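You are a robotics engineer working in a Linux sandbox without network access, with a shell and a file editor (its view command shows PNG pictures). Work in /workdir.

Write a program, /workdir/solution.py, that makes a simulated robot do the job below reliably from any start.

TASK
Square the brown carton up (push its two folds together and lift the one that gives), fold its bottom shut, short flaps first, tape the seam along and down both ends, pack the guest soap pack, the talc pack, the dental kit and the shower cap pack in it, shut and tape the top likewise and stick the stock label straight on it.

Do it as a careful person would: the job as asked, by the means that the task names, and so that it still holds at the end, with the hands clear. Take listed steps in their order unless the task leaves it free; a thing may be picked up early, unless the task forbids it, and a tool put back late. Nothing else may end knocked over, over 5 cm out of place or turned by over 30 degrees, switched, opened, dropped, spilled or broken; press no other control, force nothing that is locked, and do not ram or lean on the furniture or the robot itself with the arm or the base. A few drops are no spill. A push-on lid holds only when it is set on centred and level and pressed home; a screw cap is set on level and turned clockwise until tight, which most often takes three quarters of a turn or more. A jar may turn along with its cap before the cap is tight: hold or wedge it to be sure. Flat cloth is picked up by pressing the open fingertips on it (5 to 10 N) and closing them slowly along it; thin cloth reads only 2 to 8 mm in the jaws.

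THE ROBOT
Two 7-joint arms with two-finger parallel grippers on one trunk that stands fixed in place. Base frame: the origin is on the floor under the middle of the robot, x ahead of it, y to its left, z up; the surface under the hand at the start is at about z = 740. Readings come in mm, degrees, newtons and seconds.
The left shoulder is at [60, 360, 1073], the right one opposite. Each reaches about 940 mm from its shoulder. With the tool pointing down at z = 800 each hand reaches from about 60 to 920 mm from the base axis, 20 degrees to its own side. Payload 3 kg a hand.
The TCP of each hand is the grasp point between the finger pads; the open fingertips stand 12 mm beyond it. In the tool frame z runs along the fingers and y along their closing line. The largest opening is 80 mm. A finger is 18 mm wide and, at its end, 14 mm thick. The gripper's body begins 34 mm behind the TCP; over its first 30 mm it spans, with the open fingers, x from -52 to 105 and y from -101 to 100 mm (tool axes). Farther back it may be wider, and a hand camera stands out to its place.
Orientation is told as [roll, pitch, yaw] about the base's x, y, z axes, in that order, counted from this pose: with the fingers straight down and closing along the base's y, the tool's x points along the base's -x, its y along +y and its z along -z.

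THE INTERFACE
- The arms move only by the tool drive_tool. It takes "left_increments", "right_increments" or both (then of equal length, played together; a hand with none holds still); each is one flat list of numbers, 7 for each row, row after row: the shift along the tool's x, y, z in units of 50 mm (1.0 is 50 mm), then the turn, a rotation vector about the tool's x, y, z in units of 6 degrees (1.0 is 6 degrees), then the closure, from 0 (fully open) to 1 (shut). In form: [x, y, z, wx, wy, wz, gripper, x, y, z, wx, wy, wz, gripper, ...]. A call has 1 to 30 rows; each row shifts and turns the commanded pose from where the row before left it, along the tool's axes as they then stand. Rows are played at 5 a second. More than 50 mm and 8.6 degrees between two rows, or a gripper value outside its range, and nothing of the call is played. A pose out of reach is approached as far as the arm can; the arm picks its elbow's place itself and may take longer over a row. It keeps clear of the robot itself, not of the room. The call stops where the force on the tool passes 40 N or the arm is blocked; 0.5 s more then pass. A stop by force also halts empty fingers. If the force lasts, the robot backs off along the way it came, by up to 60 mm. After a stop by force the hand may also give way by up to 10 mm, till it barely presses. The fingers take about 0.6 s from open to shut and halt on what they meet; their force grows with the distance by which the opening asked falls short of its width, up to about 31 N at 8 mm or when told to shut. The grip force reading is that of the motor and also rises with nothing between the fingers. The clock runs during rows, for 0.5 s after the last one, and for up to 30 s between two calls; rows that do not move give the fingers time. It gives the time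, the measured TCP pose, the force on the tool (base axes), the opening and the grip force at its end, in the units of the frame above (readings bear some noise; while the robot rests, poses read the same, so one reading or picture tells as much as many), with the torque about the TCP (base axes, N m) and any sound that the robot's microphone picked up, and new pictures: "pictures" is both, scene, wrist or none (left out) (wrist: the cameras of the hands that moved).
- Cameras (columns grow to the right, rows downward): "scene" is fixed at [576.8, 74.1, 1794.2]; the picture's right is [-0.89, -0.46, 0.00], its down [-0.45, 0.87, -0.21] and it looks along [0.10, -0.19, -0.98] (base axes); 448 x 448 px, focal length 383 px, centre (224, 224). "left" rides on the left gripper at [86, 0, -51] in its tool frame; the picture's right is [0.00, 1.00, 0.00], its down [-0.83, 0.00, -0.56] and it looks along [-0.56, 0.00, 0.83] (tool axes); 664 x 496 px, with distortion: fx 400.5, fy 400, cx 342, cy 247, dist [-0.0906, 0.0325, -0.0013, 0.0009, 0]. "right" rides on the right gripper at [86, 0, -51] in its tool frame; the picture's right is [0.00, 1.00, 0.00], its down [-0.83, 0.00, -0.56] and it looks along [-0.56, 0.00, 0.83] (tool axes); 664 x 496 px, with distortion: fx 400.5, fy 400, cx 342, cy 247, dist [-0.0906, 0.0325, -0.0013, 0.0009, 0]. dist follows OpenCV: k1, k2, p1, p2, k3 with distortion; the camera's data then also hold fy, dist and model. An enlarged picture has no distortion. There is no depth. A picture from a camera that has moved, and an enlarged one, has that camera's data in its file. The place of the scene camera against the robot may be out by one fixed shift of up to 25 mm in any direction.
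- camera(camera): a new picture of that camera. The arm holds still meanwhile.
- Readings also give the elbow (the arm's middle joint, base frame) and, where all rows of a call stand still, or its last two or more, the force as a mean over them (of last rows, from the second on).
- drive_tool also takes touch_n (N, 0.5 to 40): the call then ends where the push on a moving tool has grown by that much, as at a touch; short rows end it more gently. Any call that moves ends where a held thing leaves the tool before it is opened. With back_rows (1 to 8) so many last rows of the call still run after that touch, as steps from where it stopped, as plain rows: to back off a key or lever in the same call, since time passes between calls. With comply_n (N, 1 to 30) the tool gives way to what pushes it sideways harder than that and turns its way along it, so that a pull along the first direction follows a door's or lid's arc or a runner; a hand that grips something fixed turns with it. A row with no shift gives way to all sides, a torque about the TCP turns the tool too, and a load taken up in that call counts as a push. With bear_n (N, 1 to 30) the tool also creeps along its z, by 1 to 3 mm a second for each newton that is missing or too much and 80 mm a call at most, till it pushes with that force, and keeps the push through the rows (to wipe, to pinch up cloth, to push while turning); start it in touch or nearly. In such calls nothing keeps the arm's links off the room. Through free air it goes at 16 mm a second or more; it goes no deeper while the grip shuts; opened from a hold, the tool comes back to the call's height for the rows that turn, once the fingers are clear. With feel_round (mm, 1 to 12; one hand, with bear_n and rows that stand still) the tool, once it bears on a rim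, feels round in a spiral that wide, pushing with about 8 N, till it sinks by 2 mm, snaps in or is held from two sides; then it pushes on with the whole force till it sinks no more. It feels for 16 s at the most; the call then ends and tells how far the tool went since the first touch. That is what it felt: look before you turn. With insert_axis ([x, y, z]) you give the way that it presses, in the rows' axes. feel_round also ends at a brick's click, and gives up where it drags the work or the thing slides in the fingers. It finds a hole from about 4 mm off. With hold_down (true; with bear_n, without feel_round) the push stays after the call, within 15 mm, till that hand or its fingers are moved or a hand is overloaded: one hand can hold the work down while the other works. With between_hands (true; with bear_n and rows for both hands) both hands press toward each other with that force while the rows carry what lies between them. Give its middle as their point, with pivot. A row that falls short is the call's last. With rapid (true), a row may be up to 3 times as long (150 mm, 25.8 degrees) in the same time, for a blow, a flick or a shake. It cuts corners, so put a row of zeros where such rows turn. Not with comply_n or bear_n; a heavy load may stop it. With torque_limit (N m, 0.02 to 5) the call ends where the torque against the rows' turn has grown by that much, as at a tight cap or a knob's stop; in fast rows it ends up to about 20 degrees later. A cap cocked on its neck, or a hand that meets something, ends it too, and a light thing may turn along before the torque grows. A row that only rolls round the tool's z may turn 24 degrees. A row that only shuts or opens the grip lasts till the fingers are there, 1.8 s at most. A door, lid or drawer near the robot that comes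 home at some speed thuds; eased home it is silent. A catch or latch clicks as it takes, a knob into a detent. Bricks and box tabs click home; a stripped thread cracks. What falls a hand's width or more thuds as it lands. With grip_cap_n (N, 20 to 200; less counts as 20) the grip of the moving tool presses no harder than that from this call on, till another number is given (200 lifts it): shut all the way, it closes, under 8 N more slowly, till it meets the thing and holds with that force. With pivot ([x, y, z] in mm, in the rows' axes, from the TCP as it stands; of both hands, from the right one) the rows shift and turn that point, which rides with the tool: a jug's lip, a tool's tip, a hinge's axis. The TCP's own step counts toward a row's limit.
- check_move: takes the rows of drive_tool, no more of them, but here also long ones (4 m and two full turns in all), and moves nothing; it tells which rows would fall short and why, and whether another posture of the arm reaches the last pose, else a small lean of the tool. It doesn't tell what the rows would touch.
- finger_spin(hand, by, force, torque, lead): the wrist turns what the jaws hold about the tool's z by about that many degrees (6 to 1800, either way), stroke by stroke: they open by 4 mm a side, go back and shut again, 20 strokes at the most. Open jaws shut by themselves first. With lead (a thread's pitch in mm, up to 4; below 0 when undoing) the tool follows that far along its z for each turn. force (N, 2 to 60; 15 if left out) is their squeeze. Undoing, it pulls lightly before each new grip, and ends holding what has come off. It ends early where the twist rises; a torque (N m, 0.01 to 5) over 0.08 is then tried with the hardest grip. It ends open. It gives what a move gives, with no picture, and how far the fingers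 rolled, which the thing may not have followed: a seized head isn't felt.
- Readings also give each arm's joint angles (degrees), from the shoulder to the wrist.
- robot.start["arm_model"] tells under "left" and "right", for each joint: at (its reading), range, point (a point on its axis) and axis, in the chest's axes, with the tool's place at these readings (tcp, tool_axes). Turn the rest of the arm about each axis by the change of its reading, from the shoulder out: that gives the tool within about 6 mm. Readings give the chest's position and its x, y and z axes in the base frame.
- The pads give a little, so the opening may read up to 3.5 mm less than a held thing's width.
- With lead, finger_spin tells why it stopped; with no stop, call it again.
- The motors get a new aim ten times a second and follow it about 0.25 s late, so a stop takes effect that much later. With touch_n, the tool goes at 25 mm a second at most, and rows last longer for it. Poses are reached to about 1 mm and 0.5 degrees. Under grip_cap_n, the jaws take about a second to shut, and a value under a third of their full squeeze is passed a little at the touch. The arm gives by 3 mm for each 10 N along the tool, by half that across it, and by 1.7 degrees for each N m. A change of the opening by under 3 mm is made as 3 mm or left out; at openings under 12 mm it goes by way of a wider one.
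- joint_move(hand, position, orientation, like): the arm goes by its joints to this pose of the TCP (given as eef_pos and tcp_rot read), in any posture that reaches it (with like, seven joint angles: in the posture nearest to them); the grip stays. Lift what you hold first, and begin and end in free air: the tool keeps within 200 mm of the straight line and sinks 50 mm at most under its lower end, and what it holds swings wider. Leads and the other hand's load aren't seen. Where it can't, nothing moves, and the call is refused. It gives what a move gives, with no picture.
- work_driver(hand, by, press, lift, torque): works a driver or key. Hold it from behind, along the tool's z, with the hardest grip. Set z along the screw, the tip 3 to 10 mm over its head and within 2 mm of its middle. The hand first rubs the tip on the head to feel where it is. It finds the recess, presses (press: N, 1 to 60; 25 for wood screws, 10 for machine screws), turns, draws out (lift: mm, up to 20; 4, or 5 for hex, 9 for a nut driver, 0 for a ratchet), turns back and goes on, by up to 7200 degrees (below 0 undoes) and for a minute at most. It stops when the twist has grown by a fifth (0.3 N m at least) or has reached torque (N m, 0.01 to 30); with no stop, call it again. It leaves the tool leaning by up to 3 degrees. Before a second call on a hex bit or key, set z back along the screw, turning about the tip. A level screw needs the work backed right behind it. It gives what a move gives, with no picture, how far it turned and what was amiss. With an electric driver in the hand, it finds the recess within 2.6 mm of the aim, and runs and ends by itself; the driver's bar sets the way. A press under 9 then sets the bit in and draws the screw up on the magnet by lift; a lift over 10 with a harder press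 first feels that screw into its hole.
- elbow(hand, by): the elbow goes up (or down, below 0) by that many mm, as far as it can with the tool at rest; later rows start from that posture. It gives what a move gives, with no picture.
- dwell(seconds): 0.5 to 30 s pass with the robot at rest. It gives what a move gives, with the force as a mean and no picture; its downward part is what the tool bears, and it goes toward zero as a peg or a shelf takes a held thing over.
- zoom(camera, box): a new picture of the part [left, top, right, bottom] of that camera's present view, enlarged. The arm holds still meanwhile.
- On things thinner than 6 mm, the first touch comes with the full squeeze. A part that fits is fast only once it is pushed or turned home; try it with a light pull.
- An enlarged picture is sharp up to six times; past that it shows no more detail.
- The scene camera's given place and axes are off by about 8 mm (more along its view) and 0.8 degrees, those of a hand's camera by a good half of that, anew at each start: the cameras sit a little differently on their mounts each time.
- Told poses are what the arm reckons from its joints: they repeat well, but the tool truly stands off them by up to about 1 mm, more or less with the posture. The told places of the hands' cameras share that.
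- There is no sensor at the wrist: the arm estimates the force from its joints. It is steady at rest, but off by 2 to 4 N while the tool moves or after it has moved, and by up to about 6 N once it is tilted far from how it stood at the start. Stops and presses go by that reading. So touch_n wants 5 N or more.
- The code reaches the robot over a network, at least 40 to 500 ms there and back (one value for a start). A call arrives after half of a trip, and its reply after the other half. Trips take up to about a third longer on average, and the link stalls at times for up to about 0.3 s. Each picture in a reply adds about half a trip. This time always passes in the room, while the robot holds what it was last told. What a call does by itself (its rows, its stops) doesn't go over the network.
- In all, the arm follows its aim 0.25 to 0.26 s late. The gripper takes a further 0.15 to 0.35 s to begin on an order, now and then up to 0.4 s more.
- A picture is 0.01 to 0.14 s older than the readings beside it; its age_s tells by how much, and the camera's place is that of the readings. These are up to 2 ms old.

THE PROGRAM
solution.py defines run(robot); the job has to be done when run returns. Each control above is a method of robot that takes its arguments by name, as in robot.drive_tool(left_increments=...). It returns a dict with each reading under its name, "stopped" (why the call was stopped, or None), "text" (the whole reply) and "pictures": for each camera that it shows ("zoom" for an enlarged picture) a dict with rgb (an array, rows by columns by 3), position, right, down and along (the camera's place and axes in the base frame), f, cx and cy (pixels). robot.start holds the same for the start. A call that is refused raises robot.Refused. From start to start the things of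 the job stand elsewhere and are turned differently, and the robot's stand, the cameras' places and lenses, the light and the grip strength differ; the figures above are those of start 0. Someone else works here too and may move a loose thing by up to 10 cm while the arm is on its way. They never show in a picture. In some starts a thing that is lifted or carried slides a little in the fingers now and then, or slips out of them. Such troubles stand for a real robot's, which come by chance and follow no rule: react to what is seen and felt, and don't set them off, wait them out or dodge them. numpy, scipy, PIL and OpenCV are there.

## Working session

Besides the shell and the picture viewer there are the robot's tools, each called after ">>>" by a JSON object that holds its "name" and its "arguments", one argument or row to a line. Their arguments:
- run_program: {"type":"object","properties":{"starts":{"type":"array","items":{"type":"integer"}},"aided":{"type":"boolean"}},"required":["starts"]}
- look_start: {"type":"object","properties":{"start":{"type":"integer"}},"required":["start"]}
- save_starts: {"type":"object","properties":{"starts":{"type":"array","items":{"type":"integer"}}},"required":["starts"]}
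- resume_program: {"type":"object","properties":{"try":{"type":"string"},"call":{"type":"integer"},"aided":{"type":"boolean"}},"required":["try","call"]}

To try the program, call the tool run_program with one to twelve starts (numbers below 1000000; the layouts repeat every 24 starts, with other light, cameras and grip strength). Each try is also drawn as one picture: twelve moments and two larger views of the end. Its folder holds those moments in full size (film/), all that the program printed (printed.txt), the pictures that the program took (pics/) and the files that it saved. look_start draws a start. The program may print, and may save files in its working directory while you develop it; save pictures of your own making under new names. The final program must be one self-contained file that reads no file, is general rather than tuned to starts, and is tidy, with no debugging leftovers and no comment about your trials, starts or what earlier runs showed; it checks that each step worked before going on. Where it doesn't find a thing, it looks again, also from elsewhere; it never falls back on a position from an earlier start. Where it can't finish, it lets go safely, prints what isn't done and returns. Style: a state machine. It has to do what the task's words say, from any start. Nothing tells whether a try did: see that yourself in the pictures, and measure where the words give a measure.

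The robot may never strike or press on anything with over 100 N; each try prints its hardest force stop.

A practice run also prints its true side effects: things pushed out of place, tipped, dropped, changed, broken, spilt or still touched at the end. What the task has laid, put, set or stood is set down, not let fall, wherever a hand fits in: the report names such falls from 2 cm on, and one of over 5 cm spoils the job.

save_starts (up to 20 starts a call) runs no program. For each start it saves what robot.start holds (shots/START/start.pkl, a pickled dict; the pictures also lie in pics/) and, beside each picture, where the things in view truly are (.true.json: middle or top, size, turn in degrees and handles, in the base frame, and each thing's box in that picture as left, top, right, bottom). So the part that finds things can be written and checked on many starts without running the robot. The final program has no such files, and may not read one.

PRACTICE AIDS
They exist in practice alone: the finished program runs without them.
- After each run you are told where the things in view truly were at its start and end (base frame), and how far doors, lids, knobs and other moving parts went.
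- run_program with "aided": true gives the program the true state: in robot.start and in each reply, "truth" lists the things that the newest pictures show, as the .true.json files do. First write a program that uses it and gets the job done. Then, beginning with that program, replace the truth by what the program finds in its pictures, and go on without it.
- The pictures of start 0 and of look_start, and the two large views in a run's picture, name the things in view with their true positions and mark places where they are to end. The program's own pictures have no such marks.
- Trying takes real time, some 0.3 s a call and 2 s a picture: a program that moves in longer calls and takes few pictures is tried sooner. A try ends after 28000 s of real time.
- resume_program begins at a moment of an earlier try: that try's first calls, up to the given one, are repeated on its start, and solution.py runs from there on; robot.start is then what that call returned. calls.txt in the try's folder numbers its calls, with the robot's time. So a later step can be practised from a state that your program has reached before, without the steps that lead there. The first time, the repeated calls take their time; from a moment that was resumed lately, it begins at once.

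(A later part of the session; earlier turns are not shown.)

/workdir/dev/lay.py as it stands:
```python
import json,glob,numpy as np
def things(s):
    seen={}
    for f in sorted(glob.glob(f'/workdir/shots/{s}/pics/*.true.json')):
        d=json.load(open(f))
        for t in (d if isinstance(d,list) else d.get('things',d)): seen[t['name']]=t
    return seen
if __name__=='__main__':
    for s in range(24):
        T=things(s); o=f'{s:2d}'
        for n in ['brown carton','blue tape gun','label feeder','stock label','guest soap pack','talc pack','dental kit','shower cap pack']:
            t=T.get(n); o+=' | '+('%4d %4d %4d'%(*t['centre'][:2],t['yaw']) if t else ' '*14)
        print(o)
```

```bash
cd /workdir; cat src/c_find.py src/d_arms.py
```

```text
# ---------------------------------------------------------------- finding things

COLOURS = {name: np.array(tone) for name, tone in {
    "light": (0, 0, 0.02), "shade": (0, 0, -0.16), "white": (-0.05, 0.16, 0.05), "dark": (-0.11, 0.24, -0.27),
    "card": (0.14, -0.11, -0.14), "orange": (0.32, -0.45, -0.14), "yellow": (0.09, -0.8, 0),
    "green": (-0.58, -0.26, -0.06), "blue": (-0.5, 0.55, -0.13), "pink": (0.3, 0.3, -0.05)}.items()}
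PACKS = {"talc pack": ("green", (88, 48, 34)), "guest soap pack": ("yellow", (84, 54, 32)),
         "shower cap pack": ("pink", (70, 50, 28)), "dental kit": ("blue", (125, 36, 28))}


def block(length, width, height):
    return grid((-length / 2, length / 2), (-width / 2, width / 2), (0, height))


def drum(x, y, radius, *heights):
    return np.array([[x + radius * cos(a), y + radius * sin(a), z] for a in range(0, 360, 20) for z in heights])


# A model is a list of convex parts: the colours along a part's outline, and its corners in the thing's frame.
FLAT_CARTON = [(["card"], np.vstack([grid((-127, 127), [107], (0, 7)), grid((-127, 127), [-257], (4, 11))]))]
HUB = np.array([33.5, 10.0, 0.0])
GUN = [(["blue"], drum(*HUB[:2], 37, 53)), (["orange"], drum(*HUB[:2], 54, 5, 53)),
       (["blue"], grid((-152, -20), (-28, -7), (14, 44)))]
FEEDER = [(["light"], grid((-57, 57), (-38, 38), [75])), (["dark"], grid((-28, 82), (-59, 59), (0, 74)))]


def pack_model(name, size):
    return [([PACKS[name][0], "white"], block(*size))]


def tube_model(angle):
    """The carton on its side, with its short walls raised by this angle."""
    bottom = grid((-127, 127), (-113, 113), [0])
    return FLAT_CARTON if angle < 5 else [(["card"], np.vstack([bottom, bottom + [0, -150 * cos(angle), 7 + 150 * sin(angle)]]))]


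def nearest_colour(tones):
    distances = [((tones - tone) ** 2).sum(axis=-1) for tone in COLOURS.values()]
    return np.array(list(COLOURS))[np.argmin(distances, axis=0)]


def patches(views, colour, height, front, area):
    """The largest patches of a colour on a level plane above the table: for each, the frame of its rectangle."""
    xs, ys = np.arange(front - 30, 1020, 3), np.arange(-900, 520, 3)
    points = grid(xs, [0], [TABLE + height])[:, None] + np.outer(ys, EY)
    found = []
    for view in views:
        tones, seen = view.tones(points)
        mask = np.uint8(seen & (nearest_colour(cv2.blur(tones, (3, 3))) == colour))
        mask = cv2.morphologyEx(mask, cv2.MORPH_OPEN, np.ones((3, 3)))
        mask = cv2.morphologyEx(mask, cv2.MORPH_CLOSE, np.ones((7, 7)))
        for outline in cv2.findContours(mask, cv2.RETR_EXTERNAL, cv2.CHAIN_APPROX_SIMPLE)[0]:
            share = 9 * cv2.contourArea(outline) / area
            corners = cv2.boxPoints(cv2.minAreaRect(outline))[:, ::-1] * 3 + (xs[0], ys[0])
            long_side = max(corners[1] - corners[0], corners[2] - corners[1], key=np.linalg.norm)
            if 0.2 < share < 4:
                yaw = math.degrees(math.atan2(long_side[1], long_side[0]))
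                found.append((abs(math.log(share)), on_table(*corners.mean(axis=0), yaw)))
    kept = []
    for _, frame in sorted(found, key=lambda item: item[0]):
        if all(gap(frame, other)[0] > 25 for other in kept):
            kept.append(frame)
    return kept[:4]


def outline(view, corners, frame, open_top):
    """The edges that bound a convex part in a view; of an open-topped part only those that reach the table."""
    order = cv2.convexHull(view.project(apply(frame, corners)).astype(np.float32), returnPoints=False).ravel()
    segments = zip(corners[order], corners[np.roll(order, -1)])
    return Edges([(a, b) for a, b in segments if not open_top or min(a[2], b[2]) < 1])


def rate(views, model, frame, shifts, size, open_top):
    """How well the model's outlines lie on edges in the views, for several small shifts and turns of its frame."""
    rotations = frame[:3, :3] @ Rotation.from_euler("z", shifts[:, 2:], degrees=True).as_matrix()
    places = frame[:3, 3] + shifts[:, :2] @ frame[:3, :2].T
    total, count = np.zeros(len(shifts)), np.zeros(len(shifts))
    for view in views:
        width = max(1.5, round(0.8 * size * view.focus[0] / np.linalg.norm(view.place - frame[:3, 3])))
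        for colours, corners in model:
            edges = outline(view, corners, frame, open_top)
            step, seen = view.steps(edges.points @ rotations.transpose(0, 2, 1) + places[:, None],
                                    edges.ways @ rotations.transpose(0, 2, 1), width)
            fitting = np.tanh(np.max([-step @ unit(COLOURS[colour]) for colour in colours], axis=0) / 0.1)
            strength = np.tanh(np.linalg.norm(step, axis=-1) / 0.15)
            total += (seen * (fitting + strength) / 2).sum(axis=1)
            count += seen.sum(axis=1)
    return total / (count + 4)


def fit(views, model, guesses, reach=15.0, swing=12.0, open_top=False):
    """The frame near one of the guesses in which the model suits the views best, and its score from 0 to 1."""
    radius = np.linalg.norm(np.vstack([corners for _, corners in model])[:, :2], axis=1).max()
    size, frames, score = min(12.0, reach / 3), guesses, 0.0
    while frames and size > 0.4:
        span, angle = np.arange(-reach, reach + 0.01, size), math.degrees(size / radius)
        shifts = grid(span, span, np.linspace(-swing, swing, 2 * math.ceil(swing / angle) + 1))
        scores = np.array([rate(views, model, frame, shifts, size, open_top) for frame in frames])
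        which, best = np.unravel_index(scores.argmax(), scores.shape)
        frames, score = [frames[which] @ pose([*shifts[best, :2], 0], turn(EZ, shifts[best, 2]))], scores.max()
        size, reach, swing = size / 2, size * 1.5, angle * 1.5
    return (frames[0] if frames else None), score


def find_pack(views, front, name, *known):
    """A pack's frame, its size as it lies, and the score."""
    colour, (length, width, height) = PACKS[name]
    best = None, None, 0.0
    for size in ((length, width, height), (length, height, width), (width, height, length)):
        guesses = patches(views, colour, size[2] * 0.7, front, size[0] * size[1])
        frame, score = fit(views, pack_model(name, size), guesses + list(known), swing=20)
        if score > best[2] + 0.03:
            best = frame, size, score
    return best


def find_flat_carton(views, front, *known):
    guesses = [on_table(*frame[:2, 3], wrap(yaw_of(frame) + 90, 180)) @ pose(75 * EY)
               for frame in patches(views, "card", 8, front, 364 * 254)]
    return fit(views, FLAT_CARTON, guesses + list(known), reach=36)


def find_gun(views, front, *known):
    guesses = [on_table(*frame[:2, 3], yaw) @ pose(-HUB)
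               for frame in patches(views, "orange", 45, front, 11000) for yaw in range(0, 360, 30)]
    return fit(views, GUN, guesses + list(known), reach=24, swing=16)


def find_feeder(views, front, *known):
    guesses = [on_table(*frame[:2, 3], yaw) @ pose(-27 * EX)
               for frame in patches(views, "dark", 55, front, 14000) for yaw in range(-60, 61, 30)]
    return fit(views, FEEDER, guesses + list(known), reach=36, swing=16)


# ---------------------------------------------------------------- arms

POSTURE = {"left": [10, 0, 5, 120, 0, 60, 10], "right": [10, 0, 0, 120, 0, 60, 10]}


def lean_and_twist(T, hand):
    """The tool's lean from straight down (a rotation vector) and its twist, unwrapped to suit the last joint."""
    lean = np.cross(-EZ, T[:3, 2])
    lean *= math.acos(np.clip(-T[2, 2], -1, 1)) / max(np.linalg.norm(lean), 1e-9)
    twist = yaw_of(Rotation.from_rotvec(-lean).as_matrix() @ T[:3, :3] @ DOWN)
    outward = unit((T[:3, 3] - 210 * T[:3, 2] - SHOULDER[hand]) * (1, 1, 0))
    middle = math.degrees(math.atan2(outward[1], outward[0]) - lean @ outward) - 45 * SIDE[hand]
    return lean, middle + wrap(twist - middle)


def glide(A, B, hand):
    """The way from pose A to pose B, as a function of the share gone."""
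    if gap(A, B)[1] < 30:
        return lambda share: blend(A, B, share)
    (lean_a, twist_a), (lean_b, twist_b) = lean_and_twist(A, hand), lean_and_twist(B, hand)
    return lambda share: pose(A[:3, 3] + share * (B[:3, 3] - A[:3, 3]),
                              Rotation.from_rotvec(lean_a + share * (lean_b - lean_a)).as_matrix()
                              @ turn(EZ, twist_a + share * (twist_b - twist_a)) @ DOWN)


class Arms:
    """Moves the two hands through poses of the base frame, and takes their pictures."""

    def __init__(self, robot):
        self.robot, self.now = robot, robot.start
        self.aim = {hand: self.at(hand) for hand in HANDS}
        self.width = {hand: 80.0 for hand in HANDS}
        self.mount = {hand: np.eye(4) for hand in HANDS}
        self.heard = ""

    def at(self, hand):
        rotation = Rotation.from_euler("xyz", self.now[hand + "_tcp_rot"], degrees=True).as_matrix()
        return pose(self.now[hand + "_eef_pos"], rotation @ DOWN)

    def opening(self, hand):
        return self.now[hand + "_opening"]

    def force(self, hand):
        return np.array(self.now.get(hand + "_mean force", self.now[hand + "_contact_force"]), float)

    def paths(self, goals, step, spin):
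        """Cuts the ways through the goals into rows, as many for one hand as for the other."""
        goals = {hand: goal if isinstance(goal, list) else [goal] for hand, goal in goals.items()}
        paths = {hand: [self.aim[hand]] for hand in goals}
        for k in range(max(map(len, goals.values()))):
            ways = {hand: glide(paths[hand][-1], goal[min(k, len(goal) - 1)], hand) for hand, goal in goals.items()}
            parts = np.array([gap(way(i / 6), way((i + 1) / 6)) for way in ways.values() for i in range(6)])
            count = max(1, math.ceil(6 * (parts / (step, spin)).max() - 1e-6))
            for hand, way in ways.items():
                paths[hand] += [way((i + 1) / count) for i in range(count)]
        return paths

    def rows(self, hand, path):
        rows = []
        for before, after in zip(path, path[1:]):
            step = inverse(before) @ after
            twist = Rotation.from_matrix(step[:3, :3]).as_rotvec(degrees=True)
            rows += [*step[:3, 3] / 50, *twist / 6, 1 - self.width[hand] / 80]
        return [float(number) for number in rows]

    def go(self, goals, step=40.0, spin=8.0, jaws=None, rest=0, **options):
        """Moves each hand to its goal, a pose or a list of poses. Tells whether a touch ended the move."""
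        paths = self.paths(goals, step, spin)
        for hand, path in paths.items():
            path += [path[-1]] * rest
            self.width[hand] = self.width[hand] if jaws is None else jaws
        self.heard = ""
        for first in range(0, len(path) - 1, 30):
            parts = {hand: path[first:first + 31] for hand, path in paths.items()}
            rows = {hand + "_increments": self.rows(hand, part) for hand, part in parts.items()}
            self.now = self.robot.drive_tool(**rows, **options)
            self.heard += str(self.now.get("heard", ""))
            stopped, short = self.now["stopped"], "hand out of reach" in self.now["text"]
            for hand, part in parts.items():
                self.aim[hand] = self.at(hand) if stopped or short else part[-1]
            if short and max(gap(self.at(hand), part[-1])[0] for hand, part in parts.items()) > 12:
                raise Trouble("a hand cannot reach its place")
            if stopped and "touch" in stopped:
                return True
            if stopped:
                raise Trouble(stopped)
        return False

    def travel(self, goals, **options):
        """A move that ends in free air, where the hands truly stand at their aims."""
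        touched = self.go(goals, rest=1, **options)
        for hand in goals:
            self.aim[hand] = self.at(hand)
        return touched

    def reaches(self, hand, goals):
        path = self.paths({hand: goals}, 150.0, 40.0)[hand]
        return "fall short" not in self.robot.check_move(**{hand + "_increments": self.rows(hand, path)})["text"]

    def jaws(self, width, *hands):
        self.go({hand: self.aim[hand] for hand in hands}, jaws=width, rest=2)

    def relax(self, hand, T):
        """Goes to this pose by the joints, into the arm's easy posture."""
        angles = Rotation.from_matrix(T[:3, :3] @ DOWN).as_euler("xyz", degrees=True)
        self.now = self.robot.joint_move(hand=hand, position=T[:3, 3].tolist(), orientation=angles.tolist(),
                                         like=POSTURE[hand])
        self.aim[hand] = self.at(hand)

    def picture(self, hand):
        return self.robot.camera(camera=hand)["pictures"][hand]

    def look(self, hand):
        return View(self.picture(hand), self.mount[hand], self.opening(hand))
```

```bash
cd /workdir; cat src/e_plan.py dev/t_plan.py; cat solution.py | tail -60
```

```text
# ---------------------------------------------------------------- planning

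GUN_GRASP = pose([-32, -17.5, 31], DOWN)
ROLLER = np.array([141.0, -50.0, 29.0])
LEG = 47
HAND_SHAPE = np.vstack([grid((-24, 0, 24), np.linspace(-101, 101, 15), (-36, -90)),
                        grid((-50, 98), (-15, 15), [-45]), grid([112], (-15, 15), [-66])])


def gun_pose(x, z, pitch):
    """The hand that holds the gun's roller at x along the seam and z above the table, pitched nose down."""
    return tip_pose([x, 0, z], turn(EY, pitch) @ turn(EX, 90), ROLLER) @ GUN_GRASP


def wrist_reach(T, hand):
    return np.linalg.norm(T[:3, 3] - 207 * T[:3, 2] - SHOULDER[hand])


def footprint(frame, xs, ys):
    return apply(frame, grid(np.linspace(*xs, 10), np.linspace(*ys, 8), [0]))


def pack_footprint(frame, size):
    return footprint(frame, (-size[0] / 2, size[0] / 2), (-size[1] / 2, size[1] / 2))


def room(points, frame, *spans):
    """How far the points keep outside a box in this frame; below zero where they enter it."""
    local = apply(inverse(frame), points)[:, :len(spans)]
    low, high = np.array(spans, float).T
    beyond = np.maximum(low - local, local - high)
    return (np.linalg.norm(beyond.clip(0), axis=1) + beyond.max(axis=1).clip(max=0)).min()


def distance(points, frame):
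    return np.linalg.norm(points[:, :2] - frame[:2, 3], axis=1).min()


def lack(have, need):
    return max(0.0, need - have)


class Table:
    """What lies where on the table, and the places chosen for the work."""

    def __init__(self, front, left_end):
        self.front, self.left_end = front, left_end
        self.gun = self.feeder = self.squaring_place = self.work_place = None
        self.packs = {}
        self.flat_way = []

    def tall_things(self):
        return np.vstack([footprint(self.feeder, (-57, 84), (-60, 60)), footprint(self.gun, (-153, -20), (-28, -7)),
                          footprint(self.gun, (-20, 153), (-62, 64))])

    def squaring_room(self, points, place):
        return min(room(points, place, (-130, 130), (-262, 150)), room(points, place, (-45, 45), (0, 262)),
                   distance(points, place) - 145)

    def packing_room(self, points, place):
        return room(points.mean(axis=0)[None], on_table(*place[:2, 3], 0), (-200, 200), (-250, 245))

    def spare_room(self, points):
        """How far a pack with this footprint keeps out of the way of the work."""
        return min(self.squaring_room(points, self.squaring_place), self.packing_room(points, self.work_place),
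                   *(room(points, frame, (-127, 127), (-260, 110)) for frame in self.flat_way))

    def choose_places(self, flat):
        """Chooses where to square the carton, and where and how turned to do the rest."""
        tall = self.tall_things()
        packs = [pack_footprint(*pack) for pack in self.packs.values()]
        label_way = footprint(self.feeder, (-230, -57), (-40, 110))
        spots = grid(np.arange(self.front + 110, self.front + 200, 10), np.arange(-320, 20, 10))

        def way(place):
            return [blend(flat, place, share) for share in np.linspace(0.2, 1, 5)]

        def squaring_cost(place):
            crowding = (lack(room(tall, place, (-127, 127), (-262, 190)), 15)
                        + lack(room(tall, place, (-50, 50), (-340, 0)), 15)
                        + lack(room(tall, place, (-105, 105), (0, 262)), 10) + lack(distance(tall, place), 155)
                        + lack(min(room(tall, frame, (-127, 127), (-260, 110)) for frame in way(place)), 8))
            return (10 * crowding + 25 * sum(self.squaring_room(pack, place) < 5 for pack in packs)
                    + 0.5 * lack(place[0, 3], self.front + 135) + 0.5 * lack(place[0, 3], 520)
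                    + 0.1 * np.linalg.norm(place[:2, 3] - (600, -170)))

        def work_cost(place):
            crowding = (lack(distance(tall, place), 180) + lack(room(tall, place, (-110, 110), (-230, 230)), 10)
                        + lack(room(label_way, place, (-114, 114), (-79, 79)), 15))
            straining = (lack(wrist_reach(place @ gun_pose(-135, 181 - LEG, 33), "right"), 345)
                         + lack(780, wrist_reach(place @ gun_pose(135, 115, 90), "right"))
                         + lack(790, distance(SHOULDER["left"][None], place)))
            return (10 * crowding + 3 * straining + 15 * sum(self.packing_room(pack, place) < 5 for pack in packs)
                    + lack(place[0, 3], self.front + 130) + lack(100, gap(place, self.squaring_place)[0])
                    + 0.5 * abs(yaw_of(place)))

        self.squaring_place = min((on_table(*spot, 0) for spot in spots), key=squaring_cost)
        self.flat_way = [flat] + way(self.squaring_place)
        self.work_place = min((on_table(*spot, yaw) for spot in spots for yaw in range(-20, 36, 5)), key=work_cost)

    def hand_room(self, T, opening, name, carton):
        """How far a hand at this pose keeps from all things but the named pack."""
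        fingers = grid((-9, 9), np.outer((-1, 1), (opening / 2, opening / 2 + 15)).ravel(), (12, -10))
        points = apply(T, np.vstack([HAND_SHAPE, fingers]))
        boxes = [(self.feeder, (-30, 84), (-60, 60), (-50, 76)), (self.feeder, (-57, 0), (-38, 38), (60, 76)), *carton]
        boxes += [(frame, (-size[0] / 2, size[0] / 2), (-size[1] / 2, size[1] / 2), (-50, size[2]))
                  for other, (frame, size) in self.packs.items() if other != name]
        return min(points[:, 2].min() - TABLE, *(room(points, *box) for box in boxes))

    def grasps(self, name, pitches, carton):
        """Poses of the left hand in a pack's frame that keep clear of all else, the easiest first."""
        frame, size = self.packs[name]
        options = []
        for pitch, flip, roll in itertools.product(pitches, (0, 180), (0, -9, 9, -18, 18)):
            grasp = pose([0, 0, size[2] - 2], turn(EZ, flip) @ turn(EX, roll) @ axes([sin(pitch), 0, -cos(pitch)], EX))
            clear = max(self.hand_room(frame @ grasp, opening, name, carton) for opening in pack_openings(size))
            options.append((abs(roll) + 8 * lack(clear, 8) + awkwardness(frame @ grasp), clear, grasp))
        return [grasp for _, clear, grasp in sorted(options, key=lambda option: option[0]) if clear > 1]

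    def parking_places(self, name, grasp, carton):
        """Free places for a pack outside the work, the best first."""
        frame, size = self.packs[name]
        others = np.vstack([self.tall_things()] + [pack_footprint(*pack) for other, pack in self.packs.items()
                                                   if other != name])
        options = []
        for x, y, yaw in grid(np.arange(self.front + 45, self.front + 420, 20), np.arange(0, self.left_end - 35, 20),
                              range(-180, 180, 30)):
            place = on_table(x, y, yaw)
            points = pack_footprint(place, size)
            inside = min(points[:, 0].min() - self.front, self.left_end - points[:, 1].max())
            apart = room(others, place, (-size[0] / 2, size[0] / 2), (-size[1] / 2 - 18, size[1] / 2 + 18))
            if inside > 12 and apart > 10 and self.spare_room(points) > 10:
                cost = (awkwardness(place @ grasp) + awkwardness(place @ pose([0, 0, 30], PACKING_LEAN))
                        + lack(apart, 35) + 0.05 * gap(place, frame)[0] + 0.05 * gap(place, frame)[1])
                options.append((cost, place))
        places = [place for _, place in sorted(options, key=lambda option: option[0])]
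        return (place for place in places if self.hand_room(place @ grasp, size[1] + 14, name, carton) > 8)


PACKING_PITCH = 22
PACKING_LEAN = axes([sin(PACKING_PITCH), 0, -cos(PACKING_PITCH)], EX)


def pack_openings(size):
    return min(80, size[1] + 24), size[1] + 12


def awkwardness(T):
    """A cost for poses that take the left arm near the end of its reach or of its last joint, or fold its wrist."""
    wrist = T[:3, 3] - 207 * T[:3, 2] - SHOULDER["left"]
    lean, twist = lean_and_twist(T, "left")
    last_joint = twist - math.degrees(math.atan2(wrist[1], wrist[0]))
    backward = -unit(wrist[:2]) @ T[:2, 2]
    return (2 * lack(last_joint, -190) + 2 * lack(100, last_joint) + lack(745, np.linalg.norm(wrist))
            + lack(np.linalg.norm(wrist), 380) + 0.5 * max(backward, 0) * lack(np.linalg.norm(wrist), 680))
import sys,pickle,time,glob,os
exec(''.join(open(f).read() for f in sorted(glob.glob('/workdir/src/[a-e]_*.py'))))
from vis import tile, save
from lay import things
np.set_printoptions(precision=0,suppress=True,linewidth=200)
GUNS={0:(741,-596,-2),1:(634,-586,10),2:(662,-717,29),3:(772,-629,24),5:(673,-612,-2),7:(744,-641,9),8:(736,-637,10),9:(733,-623,10),10:(811,-558,35),11:(684,-636,10)}
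FRONT={0:517,1:420,2:418,3:517,4:367,5:468,6:467,7:518,8:517,9:517,10:517,11:468,12:517,13:468,14:468,15:468,16:320,17:517,18:567,19:418,20:468,21:517,22:468,23:517}
ims=[]
for s in (map(int,sys.argv[1:]) if sys.argv[1:] else range(24)):
    T=things(s); t0=time.time(); c=T['brown carton']; flat=on_table(*c['centre'][:2],c['yaw']+90)
    tb=Table(FRONT[s],T['stock label']['centre'][1]+400)
    g=T.get('blue tape gun'); tb.gun=on_table(*g['centre'][:2],g['yaw']) if g else on_table(*GUNS.get(s,(FRONT[s]+220,c['centre'][1]-400,10)))
    tb.feeder=on_table(*T['stock label']['centre'][:2],T['stock label']['yaw']+90)
    tb.packs={n:(on_table(*T[n]['centre'][:2],T[n]['yaw']),PACKS[n][1]) for n in PACKS}
    tb.choose_places(flat); t1=time.time()
    im=np.full((230,330,3),255,np.uint8); P=lambda p:(int((500-p[1])/4),int((1100-p[0])/4+10))
    def poly(pts,col,w=1): cv2.polylines(im,[cv2.convexHull(np.array([P(p) for p in pts]))],True,col,w)
    poly(footprint(flat,(-127,127),(-260,110)),(200,200,200)); poly(footprint(tb.squaring_place,(-127,127),(-260,110)),(200,120,0)); poly(footprint(tb.work_place,(-113,113),(-77,77)),(255,0,0),2)
    for p in tb.tall_things(): cv2.circle(im,P(p),1,(0,0,0),-1)
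    cv2.line(im,P((tb.front,tb.left_end)),P((tb.front,-900)),(0,0,0)); cv2.line(im,P((tb.front,tb.left_end)),P((1000,tb.left_end)),(0,0,0))
    o=''
    for n in PACKS: poly(pack_footprint(*tb.packs[n]),(150,150,255))
    for n in sorted(PACKS,key=lambda n:-tb.packs[n][0][1,3]):
        if tb.spare_room(pack_footprint(*tb.packs[n]))<5:
            gs=tb.grasps(n,(0,22),[]); pl=next(tb.parking_places(n,gs[0],[]),None) if gs else None
            o+=f' {n[:4]}:{len(gs)}'+('' if pl is not None else ' NOPLACE')
            if pl is not None: tb.packs[n]=(pl,tb.packs[n][1])
    for n in PACKS:
        poly(pack_footprint(*tb.packs[n]),(0,0,255),2)
        gs=tb.grasps(n,(22,),[(on_table(*tb.work_place[:2,3],0),(-110,110),(-145,145),(0,170))]); o+=f' |{awkwardness(tb.packs[n][0]@gs[0]):.0f}' if gs else ' |none'
    W=tb.work_place; cv2.putText(im,str(s),(2,14),0,.5,(0,0,0)); ims.append(im)
    print(s,tb.squaring_place[:2,3],W[:2,3],round(yaw_of(W)),round(wrist_reach(W@gun_pose(-135,134,33),'right')),round(wrist_reach(W@gun_pose(135,115,90),'right')),round(distance(SHOULDER['left'][None],W)),o,f'{t1-t0:.1f} {time.time()-t1:.1f}s')
save(tile(ims,4),'m1.png')
        return [float(number) for number in rows]

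    def go(self, goals, step=40.0, spin=8.0, jaws=None, rest=0, **options):
        """Moves each hand to its goal, a pose or a list of poses. Tells whether a touch ended the move."""
        paths = self.paths(goals, step, spin)
        for hand, path in paths.items():
            path += [path[-1]] * rest
            self.width[hand] = self.width[hand] if jaws is None else jaws
        self.heard = ""
        for first in range(0, len(path) - 1, 30):
            parts = {hand: path[first:first + 31] for hand, path in paths.items()}
            rows = {hand + "_increments": self.rows(hand, part) for hand, part in parts.items()}
            self.now = self.robot.drive_tool(**rows, **options)
            self.heard += str(self.now.get("heard", ""))
            stopped, short = self.now["stopped"], "hand out of reach" in self.now["text"]
            for hand, part in parts.items():
                self.aim[hand] = self.at(hand) if stopped or short else part[-1]
            if short and max(gap(self.at(hand), part[-1])[0] for hand, part in parts.items()) > 12:
                raise Trouble("a hand cannot reach its place")
            if stopped and "touch" in stopped:
                return True
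            if stopped:
                raise Trouble(stopped)
        return False

    def travel(self, goals, **options):
        """A move that ends in free air, where the hands truly stand at their aims."""
        touched = self.go(goals, rest=1, **options)
        for hand in goals:
            self.aim[hand] = self.at(hand)
        return touched

    def reaches(self, hand, goals):
        path = self.paths({hand: goals}, 150.0, 40.0)[hand]
        return "fall short" not in self.robot.check_move(**{hand + "_increments": self.rows(hand, path)})["text"]

    def jaws(self, width, *hands):
        self.go({hand: self.aim[hand] for hand in hands}, jaws=width, rest=2)

    def relax(self, hand, T):
        """Goes to this pose by the joints, into the arm's easy posture."""
        angles = Rotation.from_matrix(T[:3, :3] @ DOWN).as_euler("xyz", degrees=True)
        self.now = self.robot.joint_move(hand=hand, position=T[:3, 3].tolist(), orientation=angles.tolist(),
                                         like=POSTURE[hand])
        self.aim[hand] = self.at(hand)

    def picture(self, hand):
        return self.robot.camera(camera=hand)["pictures"][hand]

    def look(self, hand):
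        return View(self.picture(hand), self.mount[hand], self.opening(hand))
import pickle
def run(robot):
    a=Arms(robot); out=[(h,robot.start['pictures'][h]) for h in HANDS]; T={t['name']:t for t in robot.start['truth']}
    R=turn(EY,8)@DOWN
    for yl,yr in ((260,-220),(0,-520)):
        a.travel({'left':pose([480,yl,1130],R),'right':pose([480,yr,1130],R)})
        for h in HANDS:
            r=robot.camera(camera=h); out.append((h,r['pictures'][h])); T.update({t['name']:t for t in r['truth']})
    pickle.dump((out,T),open('survey.pkl','wb'))
```

```bash
cd /workdir/dev; cat lib.py mk.sh; echo ----; cat steps.py; echo ----; cat gun.py; echo ---; cat e8.py
```

```text
import math
import numpy as np
import cv2
from scipy.spatial.transform import Rotation as Rot

DOWN = np.diag([-1.0, 1.0, -1.0])
HANDS = ("left", "right")
EX, EY, EZ = np.eye(3)
SIDE = {"left": 1, "right": -1}
SHOULDER = {"left": np.array([60.0, 360, 1073]), "right": np.array([60.0, -360, 1073])}
CAM_AT = np.array([86.0, 0.0, -51.0])


def unit(v):
    v = np.asarray(v, float)
    return v / np.linalg.norm(v)


def turn(axis, degrees):
    return Rot.from_rotvec(unit(axis) * math.radians(degrees)).as_matrix()


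def pose(p, R=np.eye(3)):
    T = np.eye(4)
    T[:3, :3], T[:3, 3] = R, p
    return T


def inv(T):
    return pose(-T[:3, :3].T @ T[:3, 3], T[:3, :3].T)


def apply(T, points):
    return np.asarray(points, float) @ T[:3, :3].T + T[:3, 3]


def shifted(T, d):
    return pose(T[:3, 3] + np.asarray(d, float), T[:3, :3])


def rpy(r, p, y):
    return Rot.from_euler("xyz", [r, p, y], degrees=True).as_matrix() @ DOWN


def to_rpy(R):
    return Rot.from_matrix(R @ DOWN.T).as_euler("xyz", degrees=True)


def axes(z, x):
    """Tool axes with the fingers along z and the camera's side as near to x as may be."""
    z = unit(z)
    x = unit(np.asarray(x, float) - z * np.dot(z, x))
    return np.column_stack([x, np.cross(z, x), z])


def gap(A, B):
    return (np.linalg.norm(A[:3, 3] - B[:3, 3]),
            math.degrees(Rot.from_matrix(A[:3, :3].T @ B[:3, :3]).magnitude()))


def blend(A, B, s):
    rv = Rot.from_matrix(A[:3, :3].T @ B[:3, :3]).as_rotvec()
    return pose(A[:3, 3] + s * (B[:3, 3] - A[:3, 3]), A[:3, :3] @ Rot.from_rotvec(rv * s).as_matrix())


def tilt_and_twist(T, hand):
    """The tool's lean from straight down (a rotation vector) and its twist, unwrapped to suit the last joint."""
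    side = SIDE[hand]
    lean = np.cross(-EZ, T[:3, 2])
    lean = lean / max(np.linalg.norm(lean), 1e-9) * math.acos(np.clip(-T[2, 2], -1, 1))
    flat = Rot.from_rotvec(-lean).as_matrix() @ T[:3, :3] @ DOWN.T
    twist = math.degrees(math.atan2(flat[1, 0], flat[0, 0]))
    wrist = T[:3, 3] - 210 * T[:3, 2] - SHOULDER[hand]
    across = unit([-wrist[1], wrist[0], 0])
    sideways = math.degrees(lean @ np.cross(EZ, across))
    middle = math.degrees(math.atan2(wrist[1], wrist[0])) - 45 * side + sideways
    return lean, middle + (twist - middle + 180) % 360 - 180


def glide(A, B, hand):
    """The way from pose A to pose B, as a function of a share from 0 to 1."""
    (lean_a, twist_a), (lean_b, twist_b) = tilt_and_twist(A, hand), tilt_and_twist(B, hand)
    if gap(A, B)[1] < 30:
        return lambda s: blend(A, B, s)
    return lambda s: pose(A[:3, 3] + s * (B[:3, 3] - A[:3, 3]),
                          Rot.from_rotvec(lean_a + s * (lean_b - lean_a)).as_matrix()
                          @ turn(EZ, twist_a + s * (twist_b - twist_a)) @ DOWN)


def camera_pose(place, target, down):
    """Tool pose that puts the hand's camera at place, looking at target."""
    along = unit(np.asarray(target, float) - place)
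    down = unit(np.asarray(down, float) - along * np.dot(along, down))
    mount = np.column_stack([EY, unit([-0.83, 0, -0.56]), unit([-0.56, 0, 0.83])])
    R = np.column_stack([np.cross(down, along), down, along]) @ mount.T
    return pose(np.asarray(place, float) - R @ CAM_AT, R)


class Arms:
    def __init__(self, robot):
        self.robot = robot
        self.now = robot.start
        self.aim = {h: self.at(h) for h in HANDS}
        self.grip = {h: 0.0 if self.opening(h) > 78 else (1.0 if self.now[h + "_grip_force"] > 10 else 1 - self.opening(h) / 80) for h in HANDS}

    def at(self, hand):
        return pose(self.now[hand + "_eef_pos"], rpy(*self.now[hand + "_tcp_rot"]))

    def opening(self, hand):
        return self.now[hand + "_opening"]

    def force(self, hand):
        return np.array(self.now.get(hand + "_mean force", self.now[hand + "_contact_force"]), float)

    def rows(self, hand, path):
        out, last = [], self.aim[hand]
        for T, closure in path:
            step = inv(last) @ T
            out += list(step[:3, 3] / 50) + list(np.degrees(Rot.from_matrix(step[:3, :3]).as_rotvec()) / 6) + [closure]
            last = T
        return [float(v) for v in out]

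    def play(self, paths, pictures=None, **options):
        n = len(next(iter(paths.values())))
        for first in range(0, n, 30):
            part = {h: p[first:first + 30] for h, p in paths.items()}
            call = {h + "_increments": self.rows(h, p) for h, p in part.items()}
            if pictures and first + 30 >= n:
                call["pictures"] = pictures
            self.now = self.robot.drive_tool(**call, **options)
            short = "hand out of reach" in self.now["text"]
            for h, p in part.items():
                self.aim[h], self.grip[h] = p[-1]
                if self.now["stopped"] or "bear_n" in options or "comply_n" in options or short:
                    self.aim[h] = self.at(h)
            if self.now["stopped"] or short:
                break
        return self.now

    def go(self, left=None, right=None, step=40.0, spin=8.0, grip=None, rest=0, **options):
        goals = {h: (g if isinstance(g, list) else [g]) for h, g in zip(HANDS, (left, right)) if g is not None}
        grip = grip or {}
        paths = {h: [] for h in goals}
        last = {h: self.aim[h] for h in goals}
        for k in range(max(len(g) for g in goals.values())):
            to = {h: g[min(k, len(g) - 1)] for h, g in goals.items()}
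            ways = {h: glide(last[h], to[h], h) for h in goals}
            parts = [gap(way(i / 6), way((i + 1) / 6)) for way in ways.values() for i in range(6)]
            n = max(1, *(math.ceil(6 * max(d / step, a / spin) - 1e-6) for d, a in parts))
            for h in goals:
                paths[h] += [(ways[h]((i + 1) / n), grip.get(h, self.grip[h])) for i in range(n)]
            last = to
        for h in goals:
            paths[h] += [paths[h][-1]] * rest
        return self.play(paths, **options)

    def jaws(self, hand, width, rest=2, **options):
        return self.go(**{hand: self.aim[hand]}, grip={hand: 1 - width / 80}, rest=rest, **options)
#!/bin/bash
cd /workdir; cat dev/lib.py dev/dbg.py "$@" > solution.py
----
SZ={'guest soap pack':(84,54,32),'talc pack':(88,48,34),'dental kit':(125,36,28),'shower cap pack':(70,50,28)}
def packs(r): print('     ',[(t['name'][:6],t['centre'],t['yaw'],t['tilt']) for t in r['truth'] if t['name'] in SZ])
def short(a,O,first,to):
    O=np.array(O,float)
    def hand(h,ang,rho,off=12):
        n=-EY*SIDE[h]
        t=np.interp(ang,[135,165],[25,12])
        R=axes(n*sin(t)-EZ*cos(t),-EX)
        tip=np.array([0,47*np.sign(R[:,1]@n),8])
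        p=O-110*n+rho*(n*sin(ang)+EZ*cos(ang))+off*(-n*cos(ang)+EZ*sin(ang))
        return pose(p-R@tip,R)
    rho=lambda t: np.interp(t,[-40,0,60,90,135],[68,58,48,42,36])
    a.go(**{h:shifted(hand(h,first,68,25),[0,SIDE[h]*10,100]) for h in HANDS},grip={'left':0,'right':0})
    a.go(**{h:hand(h,first,68,25) for h in HANDS},step=25); st(a,'ready')
    last=first
    for t in to:
        a.go(**{h:[hand(h,s,rho(s)) for s in np.linspace(last,t,7)[1:]] for h in HANDS},step=10,rest=3,pictures='scene'); st(a,t); flaps(a.now); last=t
    a.go(**{h:[hand(h,s,rho(s)) for s in np.linspace(last,40,7)[1:]] for h in HANDS},step=15); 
    a.go(**{h:shifted(a.aim[h],[0,SIDE[h]*60,130]) for h in HANDS},pictures='scene'); flaps(a.now)
def long(a,O,first,to):
    O=np.array(O,float)
    def hand(h,ang,rho,off):
        n=-EY*SIDE[h]; t=40
        R=axes(n*sin(t)-EZ*cos(t),-n-EZ*.5)
        p=O-75*n+rho*(n*sin(ang)+EZ*cos(ang))+off*(-n*cos(ang)+EZ*sin(ang))
        return pose(p-R@[0,0,4],R)
    a.go(**{h:[shifted(hand(h,first,68,25),[0,SIDE[h]*25,100]),shifted(hand(h,first,68,25),[0,SIDE[h]*25,0])] for h in HANDS},grip={'left':.2,'right':.2}); st(a,'in')
    last=first
    for t in to:
        a.go(**{h:[hand(h,s,np.interp(s,[-40,0,80],[68,62,45]),14) for s in np.linspace(last,t,7)[1:]] for h in HANDS},step=12,rest=3,pictures='scene'); st(a,t); flaps(a.now); last=t
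    a.go(**{h:[hand(h,s,50,14) for s in (70,50,30,10)] for h in HANDS},step=15,rest=2,pictures='scene'); st(a,'back'); flaps(a.now)
    a.go(**{h:shifted(a.aim[h],[0,SIDE[h]*150,80]) for h in HANDS})
def tape(a,G,cx,cy,Z):
    g=lambda x,z,p: gun(cx+x,Z+z,p,cy)
    def pr(x,z,t,psi,F):
        n=np.array([cos(t),sin(t)]); s=np.array([cos(psi+10.7),-sin(psi+10.7)]); p=np.array([s[1],-s[0]])
        d=(np.outer(s,s)/3+np.outer(p,p)/.75)@n*F
        return g(x-d[0],z-d[1],psi)
    a.go(right=shifted(G@H,[0,0,200]),grip={'right':.3})
    a.go(right=G@H,step=25,rest=2)
    a.jaws('right',0); st(a,'grasp')
    a.go(right=shifted(G@H,[0,0,280]),step=25)
    a.go(right=[shifted(g(190,110,90),[0,-160,0]),g(170,40,90),g(141,-55,90)],step=30,rest=3); tq(a,'near')
    a.go(right=pr(126.5,-55,0,90,6),step=4,rest=2); tq(a,'on')
    a.go(right=[pr(126.5,z,0,90,6) for z in (-30,-8)],step=5,rest=2); tq(a,'wall')
    a.go(right=[pr(106+20.5*cos(t),-8+20.5*sin(t),t,90-t/9,np.interp(t,[0,45,90],[6,7,11])) for t in range(10,91,10)],step=4,rest=2); tq(a,f'round')
    a.go(right=pr(31,12.5,90,80,11),step=8,rest=2); tq(a,'top')
    R=axes([0,-sin(45),-cos(45)],EY)
    side=lambda z: pose(np.array([cx+21,cy+55,Z+z])-R@[0,0,4],R)
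    a.go(left=[shifted(a.aim['left'],[-10,0,40]),shifted(a.aim['left'],[-10,150,80]),shifted(side(39),[0,40,20]),side(24)],grip={'left':0})
    a.go(left=side(5),step=5,rest=2); tq(a,'left on')
    for x,p,F in ((-19,65,9),(-69,48,7),(-106,38,7)):
        a.go(right=pr(x,12.5,90,p,F),step=8,spin=3,rest=2); tq(a,f'top {x}')
    a.go(right=[g(-119,4,36),g(-128,-6,34),g(-129,-19,32)],step=4,spin=3,rest=2); tq(a,'rim')
    for z in (-21,-41,-59):
        a.go(right=pr(-126.5,z,180,32,7),step=5,rest=2); tq(a,f'z {z}')
    for p in (42,46,50,54):
        r=a.go(right=pr(-126.5-max(0,p-51)*.4,-59,180,p,5),spin=2,rest=2); tq(a,f'psi {p}')
        if 'snap' in r['text']: break
    a.go(right=g(-160,-59,p),step=8,rest=2); tq(a,'away'); print(a.now['right_joint angles'])
    a.go(left=[shifted(a.aim['left'],[0,0,40]),shifted(a.aim['left'],[0,200,100])])
    a.go(right=[g(-170,60,60),shifted(g(-170,100,60),[0,-160,0]),shifted(G@H,[0,0,250])])
    a.go(right=[shifted(G@H,[0,0,30])])
    a.go(right=shifted(G@H,[0,0,0]),step=6,rest=2); st(a,'down')
    a.jaws('right',56); a.go(right=shifted(G@H,[0,0,250]),pictures='scene'); flaps(a.now); names(a.now)
----
ROLLER=np.array([141,-50,0.])
H=pose([-32,-17.5,2],DOWN)
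def gun(x,z,psi,y=-170):
    R=np.c_[[cos(psi),0,-sin(psi)],[sin(psi),0,cos(psi)],[0,-1,0]]
    return pose(np.array([x,y,z])-R@ROLLER,R)@H
def tq(a,tag):
    n=a.now; print(f"{tag:>10} F={a.force('right')} Ty={n['right_torque'][1]:.2f} e={a.at('right')[:3,3]-a.aim['right'][:3,3]} o={a.opening('right')} LF={a.force('left')}", n['stopped'] or '')
def pressed(x,z,t,psi,F):
    """roller centre x,z; surface normal at angle t from +x toward +z"""
    n=np.array([cos(t),sin(t)]); s=np.array([cos(psi+10.7),-sin(psi+10.7)]); p=np.array([s[1],-s[0]])
    d=(np.outer(s,s)/3+np.outer(p,p)/.75)@n*F
    return gun(x-d[0],z-d[1],psi)
---
def run(robot):
    a=Arms(robot)
    c=truth(robot.start)['brown carton']
    C0=pose([*c['centre'][:2],740.],turn(EZ,c['yaw']))
    C=pose([570,-150,740.],turn(EZ,-90))
    H=lambda z: pose([60,0,z],axes(-EZ,-EY))
    a.go(right=C0@H(120),grip={'right':0})
    a.go(right=C0@H(28)); a.go(right=C0@H(17),step=4,rest=2); st(a,'press')
    a.go(right=C@H(17),step=10,spin=2,rest=2); st(a,'dragged')
    a.go(right=C@H(120),pictures='scene'); wall(a.now)
    c=truth(a.now)['brown carton']
    u=turn(EZ,c['yaw'])@EX; v=np.cross(EZ,u); O=np.array([*c['centre'][:2],740.])
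    P=lambda uu,vv,z: O+uu*u+vv*v+z*EZ
    def tipL(uu,z,t=0):
        R=axes(-EZ*cos(t)+u*sin(t),-u)
        low=9*abs(R[2,0])
        p=P(uu,0,z+2*low)-R@np.array([-9,0,12.5]); return pose(p,R)
    def tipR(uu,z,t=0):
        R=axes(-EZ*cos(t)-u*sin(t),u)
        return pose(P(uu,0,z)-R@np.array([-9,0,12.5]),R)
    a.go(left=shifted(tipL(-116,1,0),[0,0,120]),right=shifted(tipR(270,1),[0,0,120]),grip={'left':.45,'right':.45})
    a.go(left=tipL(-116,1.5,0),right=tipR(270,1.5),step=25,rest=2); st(a,'down')
    a.go(left=tipL(-110+12,1.5),right=tipR(260-13,1.5),step=4,rest=4); st(a,'squeeze')
    def both(th):
        k=np.interp(th,[0,8,25,90],[1,1,.25,.1])
        return tipL(-110+12*k,1.5,np.interp(th,[15,45],[0,27])),tipR(110+150*cos(th)-13*k+3*sin(th),1.5+150*sin(th)-np.interp(th,[0,30,90],[0,0,20]))
    last=0
    for th in [8,25,45,60,78]:
        L,R=zip(*[both(t) for t in np.linspace(last,th,8)[1:]]); last=th
        a.go(left=list(L),right=list(R),rest=2); st(a,th)
    wall(robot.camera(camera='scene'))
    a.go(left=shifted(a.aim['left'],-u*15),step=5,rest=2,pictures='scene'); st(a,'left off'); wall(a.now)
    top=lambda th,d: pose(P(-70+150*cos(th),0,5+2+150*sin(th)+12.5-d),axes(-EZ,-u))
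    a.go(left=[shifted(a.aim['left'],[0,0,190]),top(78,-25)],grip={'left':.2})
    a.go(left=top(78,3),step=5,rest=2,pictures='scene'); st(a,'on top'); wall(a.now)
```

```bash
cd /workdir/dev; for f in e33 e23 e30 e31; do echo "---- $f"; cat $f.py; done; cat lay.py last.py; ls ../runs | tail -30
```

```text
---- e33
def heard(r): return str(r.get('heard',''))
def run(robot):
    a=Arms(robot); a.grip['left']=.5; a.grip['right']=1
    cx,cy,Z=601,-164,845
    g=lambda x,z,p: gun(cx+x,Z+z,p,cy)
    a.go(right=g(130,-48,90),step=3,rest=2); tq(a,'free')
    a.go(right=g(115,-48,90),step=3,rest=2); tq(a,'on')
    a.go(right=g(115,-20,90),step=4,rest=1); tq(a,'wall')
    a.go(right=[g(134,-18,90),g(134,8,90),g(122,20,85),g(104,20,80)],step=6,rest=2); tq(a,'over')
    for z in (12,9,7):
        a.go(right=g(104,z,80),step=3,rest=2); tq(a,f'z {z}')
    a.go(right=g(31,7,80),step=8,rest=2); tq(a,'top')
    R=axes([0,-sin(45),-cos(45)],EY)
    side=lambda z: pose(np.array([cx+21,cy+55,Z+z])-R@[0,0,4],R)
    a.go(left=[shifted(a.aim['left'],[-10,0,40]),shifted(a.aim['left'],[-10,150,80]),shifted(side(39),[0,40,20]),side(24)],grip={'left':0})
    a.go(left=side(5),step=5,rest=2); tq(a,'left on')
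    for x,z,p in ((-19,7,75),(-60,6.5,65),(-102,6,55)):
        a.go(right=g(x,z,p),step=8,spin=3,rest=2); tq(a,f'top {x}')
    a.go(right=[g(-106,19,48),g(-124,17,38),g(-135,2,33),g(-135,-21,33)],step=6,spin=3,rest=2); tq(a,'rim')
    for x in (-127,-123,-120):
        a.go(right=g(x,-21,33),step=3,rest=2); tq(a,f'x {x}')
    a.go(right=g(x,-52,33),step=4,rest=2); tq(a,'down')
    for p in (40,44,48,52):
        r=a.go(right=g(x,-52,p),spin=2,rest=2); tq(a,f'psi {p}')
        if 'snap' in heard(r): break
    a.go(right=g(-160,-52,p),step=8,rest=2); tq(a,'away'); print(a.now['right_joint angles'])
    a.go(left=[shifted(a.aim['left'],[0,0,40]),shifted(a.aim['left'],[0,200,100])])
    G=pose([713,-503,769],turn(EZ,5))
    a.go(right=[g(-170,60,60),shifted(g(-170,100,60),[0,-160,0]),shifted(G@H,[0,0,250])])
    a.go(right=[shifted(G@H,[0,0,30])])
    a.go(right=shifted(G@H,[0,0,0]),step=6,rest=2); st(a,'down')
    a.jaws('right',56); a.go(right=shifted(G@H,[0,0,250]),pictures='scene'); flaps(a.now); names(a.now)
    a.go(left=pose([620,200,1020],DOWN))
    a.go(right=pose([450,-165,930],DOWN),pictures='wrist')
    a.go(right=[pose([600,-300,1000],turn(EZ,-90)@DOWN),pose([750,-165,930],turn(EZ,-180)@DOWN)],pictures='wrist')
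---- e23
def splay(a,C,half,hinge,to):
    def hand(h,ang,rho,off):
        n=EY*SIDE[h]; t=18
        R=axes(-n*sin(t)-EZ*cos(t),n)
        p=np.array([*C,hinge])+half*n+rho*(n*sin(ang)+EZ*cos(ang))+off*(-n*cos(ang)+EZ*sin(ang))
        return pose(p-R@[0,0,5],R)
    g={h:.3 for h in HANDS}
    a.go(**{h:hand(h,0,150,0) for h in HANDS},grip=g)
    a.go(**{h:[hand(h,0,100,22),hand(h,0,62,22)] for h in HANDS},step=20); st(a,'in')
    last=0
    for t in to:
        a.go(**{h:[hand(h,s,60,11) for s in np.linspace(last,t,6)[1:]] for h in HANDS},step=12,rest=2,pictures='scene'); st(a,t); flaps(a.now); last=t
    a.go(**{h:[hand(h,s,62,16) for s in np.linspace(last,15,6)[1:]]+[hand(h,15,150,16)] for h in HANDS},step=20)
    a.go(**{h:shifted(a.aim[h],[0,SIDE[h]*150,30]) for h in HANDS},pictures='scene'); flaps(a.now)
def run(robot):
    a=Arms(robot)
    a.go(**{h:shifted(a.aim[h],[0,0,120]) for h in HANDS})
    splay(a,(602,-171),77,842.5,(40,75))
    C=pose([602,-171,740]); C2=pose([580,-150,740],turn(EZ,90))
    H=pose([-112,0,175-12],axes(-EZ,EY))
    a.go(left=pose([560,200,1050],DOWN),right=shifted(C@H,[0,0,70]),grip={'right':.5})
    a.go(right=C@H,step=20); a.jaws('right',0); st(a,'pinched')
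    a.go(right=[blend(C,C2,s)@H for s in np.linspace(0,1,13)[1:]],rest=2); st(a,'turned')
    a.jaws('right',40); a.go(right=shifted(a.aim['right'],[0,0,90]),pictures='scene'); flaps(a.now)
    splay(a,(580,-150),112,839,(40,75))
    a.go(right=pose([500,-500,1050],DOWN),left=pose([450,150,1000],axes(-EZ,EX)))
    a.go(right=camera_pose([450,-260,1090],[450,150,1090],[0,0,-1]),pictures='both')
    for t in a.now['truth']: print(t['name'],t['centre'],t.get('yaw'),t.get('now'))
---- e30
def lab(r):
    for t in r.get('truth',[]):
        if 'stock' in t['name']: print('     ',t['name'],t['centre'],t['size'],t['yaw'],t['tilt'],t['foot_top_z'])
def run(robot):
    a=Arms(robot)
    a.go(left=pose([620,200,1020],DOWN))
    a.go(right=pose([600,-450,1020],DOWN))
    F=pose([818,93,815],turn(EZ,29))
    P=42
    R=axes([cos(P),0,-sin(P)],EY)
    a.go(left=F@pose([-120,0,70],R),grip={'left':.55})
    a.go(left=F@pose([-80,0,4],R),step=20)
    a.go(left=F@pose([-52,0,4],R),step=8,rest=2); st(a,'at',['left'])
    a.go(left=F@pose([-44,0,14],R),step=3,rest=2,grip={'left':.8},pictures='wrist'); st(a,'half',['left']); lab(a.now)
    a.go(left=F@pose([-40,0,19],R),step=3,rest=2); st(a,'up',['left'])
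    a.jaws('left',0,pictures='wrist'); st(a,'shut',['left']); lab(a.now)
    for x,z in ((-36,30),(-28,45),(-15,65),(0,85),(0,110),(-30,140)):
        a.go(left=F@pose([x,0,z],R),step=6,rest=2,pictures='wrist'); st(a,f'{x} {z}',['left']); lab(a.now)
---- e31
def lab(r):
    for t in r.get('truth',[]):
        if 'stock' in t['name']: print('     ',t['name'],t['centre'],t['size'],t['yaw'],t['tilt'],t['foot_top_z'])
def run(robot):
    a=Arms(robot); a.grip['left']=1
    F=pose([601,-164,846.5],turn(EZ,-1))@pose([0,37,0])
    P=42
    R=axes([cos(P),0,-sin(P)],EY)
    a.go(left=F@pose([-5,0,130],R)); print(a.now['left_joint angles'])
    for x,z in ((-5,82),(-12,70),(-22,55),(-31,38),(-38,23)):
        a.go(left=F@pose([x,0,z],R),step=5,rest=2,pictures='wrist'); st(a,f'{x} {z}',['left']); lab(a.now)
    print(a.now['left_joint angles'])
    a.go(left=F@pose([-35,0,26.5],R),grip={'left':1-9/80},rest=3,pictures='wrist'); st(a,'open',['left']); lab(a.now)
    a.go(left=F@pose([-50,0,26.5],R),step=3,rest=2,pictures='wrist'); st(a,'back',['left']); lab(a.now)
    a.go(left=F@pose([-85,0,30],R),step=5,rest=2,pictures='wrist'); st(a,'back',['left']); lab(a.now)
import json,glob,numpy as np
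def things(s):
    seen={}
    for f in sorted(glob.glob(f'/workdir/shots/{s}/pics/*.true.json')):
        d=json.load(open(f))
        for t in (d if isinstance(d,list) else d.get('things',d)): seen[t['name']]=t
    return seen
if __name__=='__main__':
    for s in range(24):
        T=things(s); o=f'{s:2d}'
        for n in ['brown carton','blue tape gun','label feeder','stock label','guest soap pack','talc pack','dental kit','shower cap pack']:
            t=T.get(n); o+=' | '+('%4d %4d %4d'%(*t['centre'][:2],t['yaw']) if t else ' '*14)
        print(o)
# usage: last.py run n cols [crop l t r b scale for scene]
from vis import *
import glob,sys
run=sorted(glob.glob(f'/workdir/runs/{sys.argv[1]}*'))[-1]; n=int(sys.argv[2]); cols=int(sys.argv[3])
fs=sorted(glob.glob(run+'/pics/*.png'),key=lambda f:(int(f.split('/')[-1].split('_')[0]),f))[-n:]
ims=[]
for f in fs:
    c=load(f); im=c['rgb']
    if 'scene' in f:
        if len(sys.argv)>4:
            l,t,r,b=map(int,sys.argv[4:8]); im=im[t:b,l:r]
        s=496/im.shape[0]; im=cv2.resize(im,None,fx=s,fy=s,interpolation=cv2.INTER_CUBIC)
    else:
        g=im.astype(float); g=g/np.percentile(g.reshape(-1,3),97,axis=0)*230; im=g.clip(0,255).astype(np.uint8)
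    im=np.ascontiguousarray(im); cv2.putText(im,f.split('/')[-1][:-4],(3,12),0,.45,(255,255,0)); ims.append(im)
save(tile(ims,cols),'/workdir/dev/m1.png')
028_start6
029_start6
030_start6
031_start6
032_start6
033_start6
034_start6
035_start6
036_start6
037_start6
038_start6
039_start6
040_start6
041_start6
042_start6
043_start6
044_start6
045_start6
049_start0
049_start1
049_start10
049_start11
049_start2
049_start3
049_start4
049_start5
049_start6
049_start7
049_start8
049_start9
```

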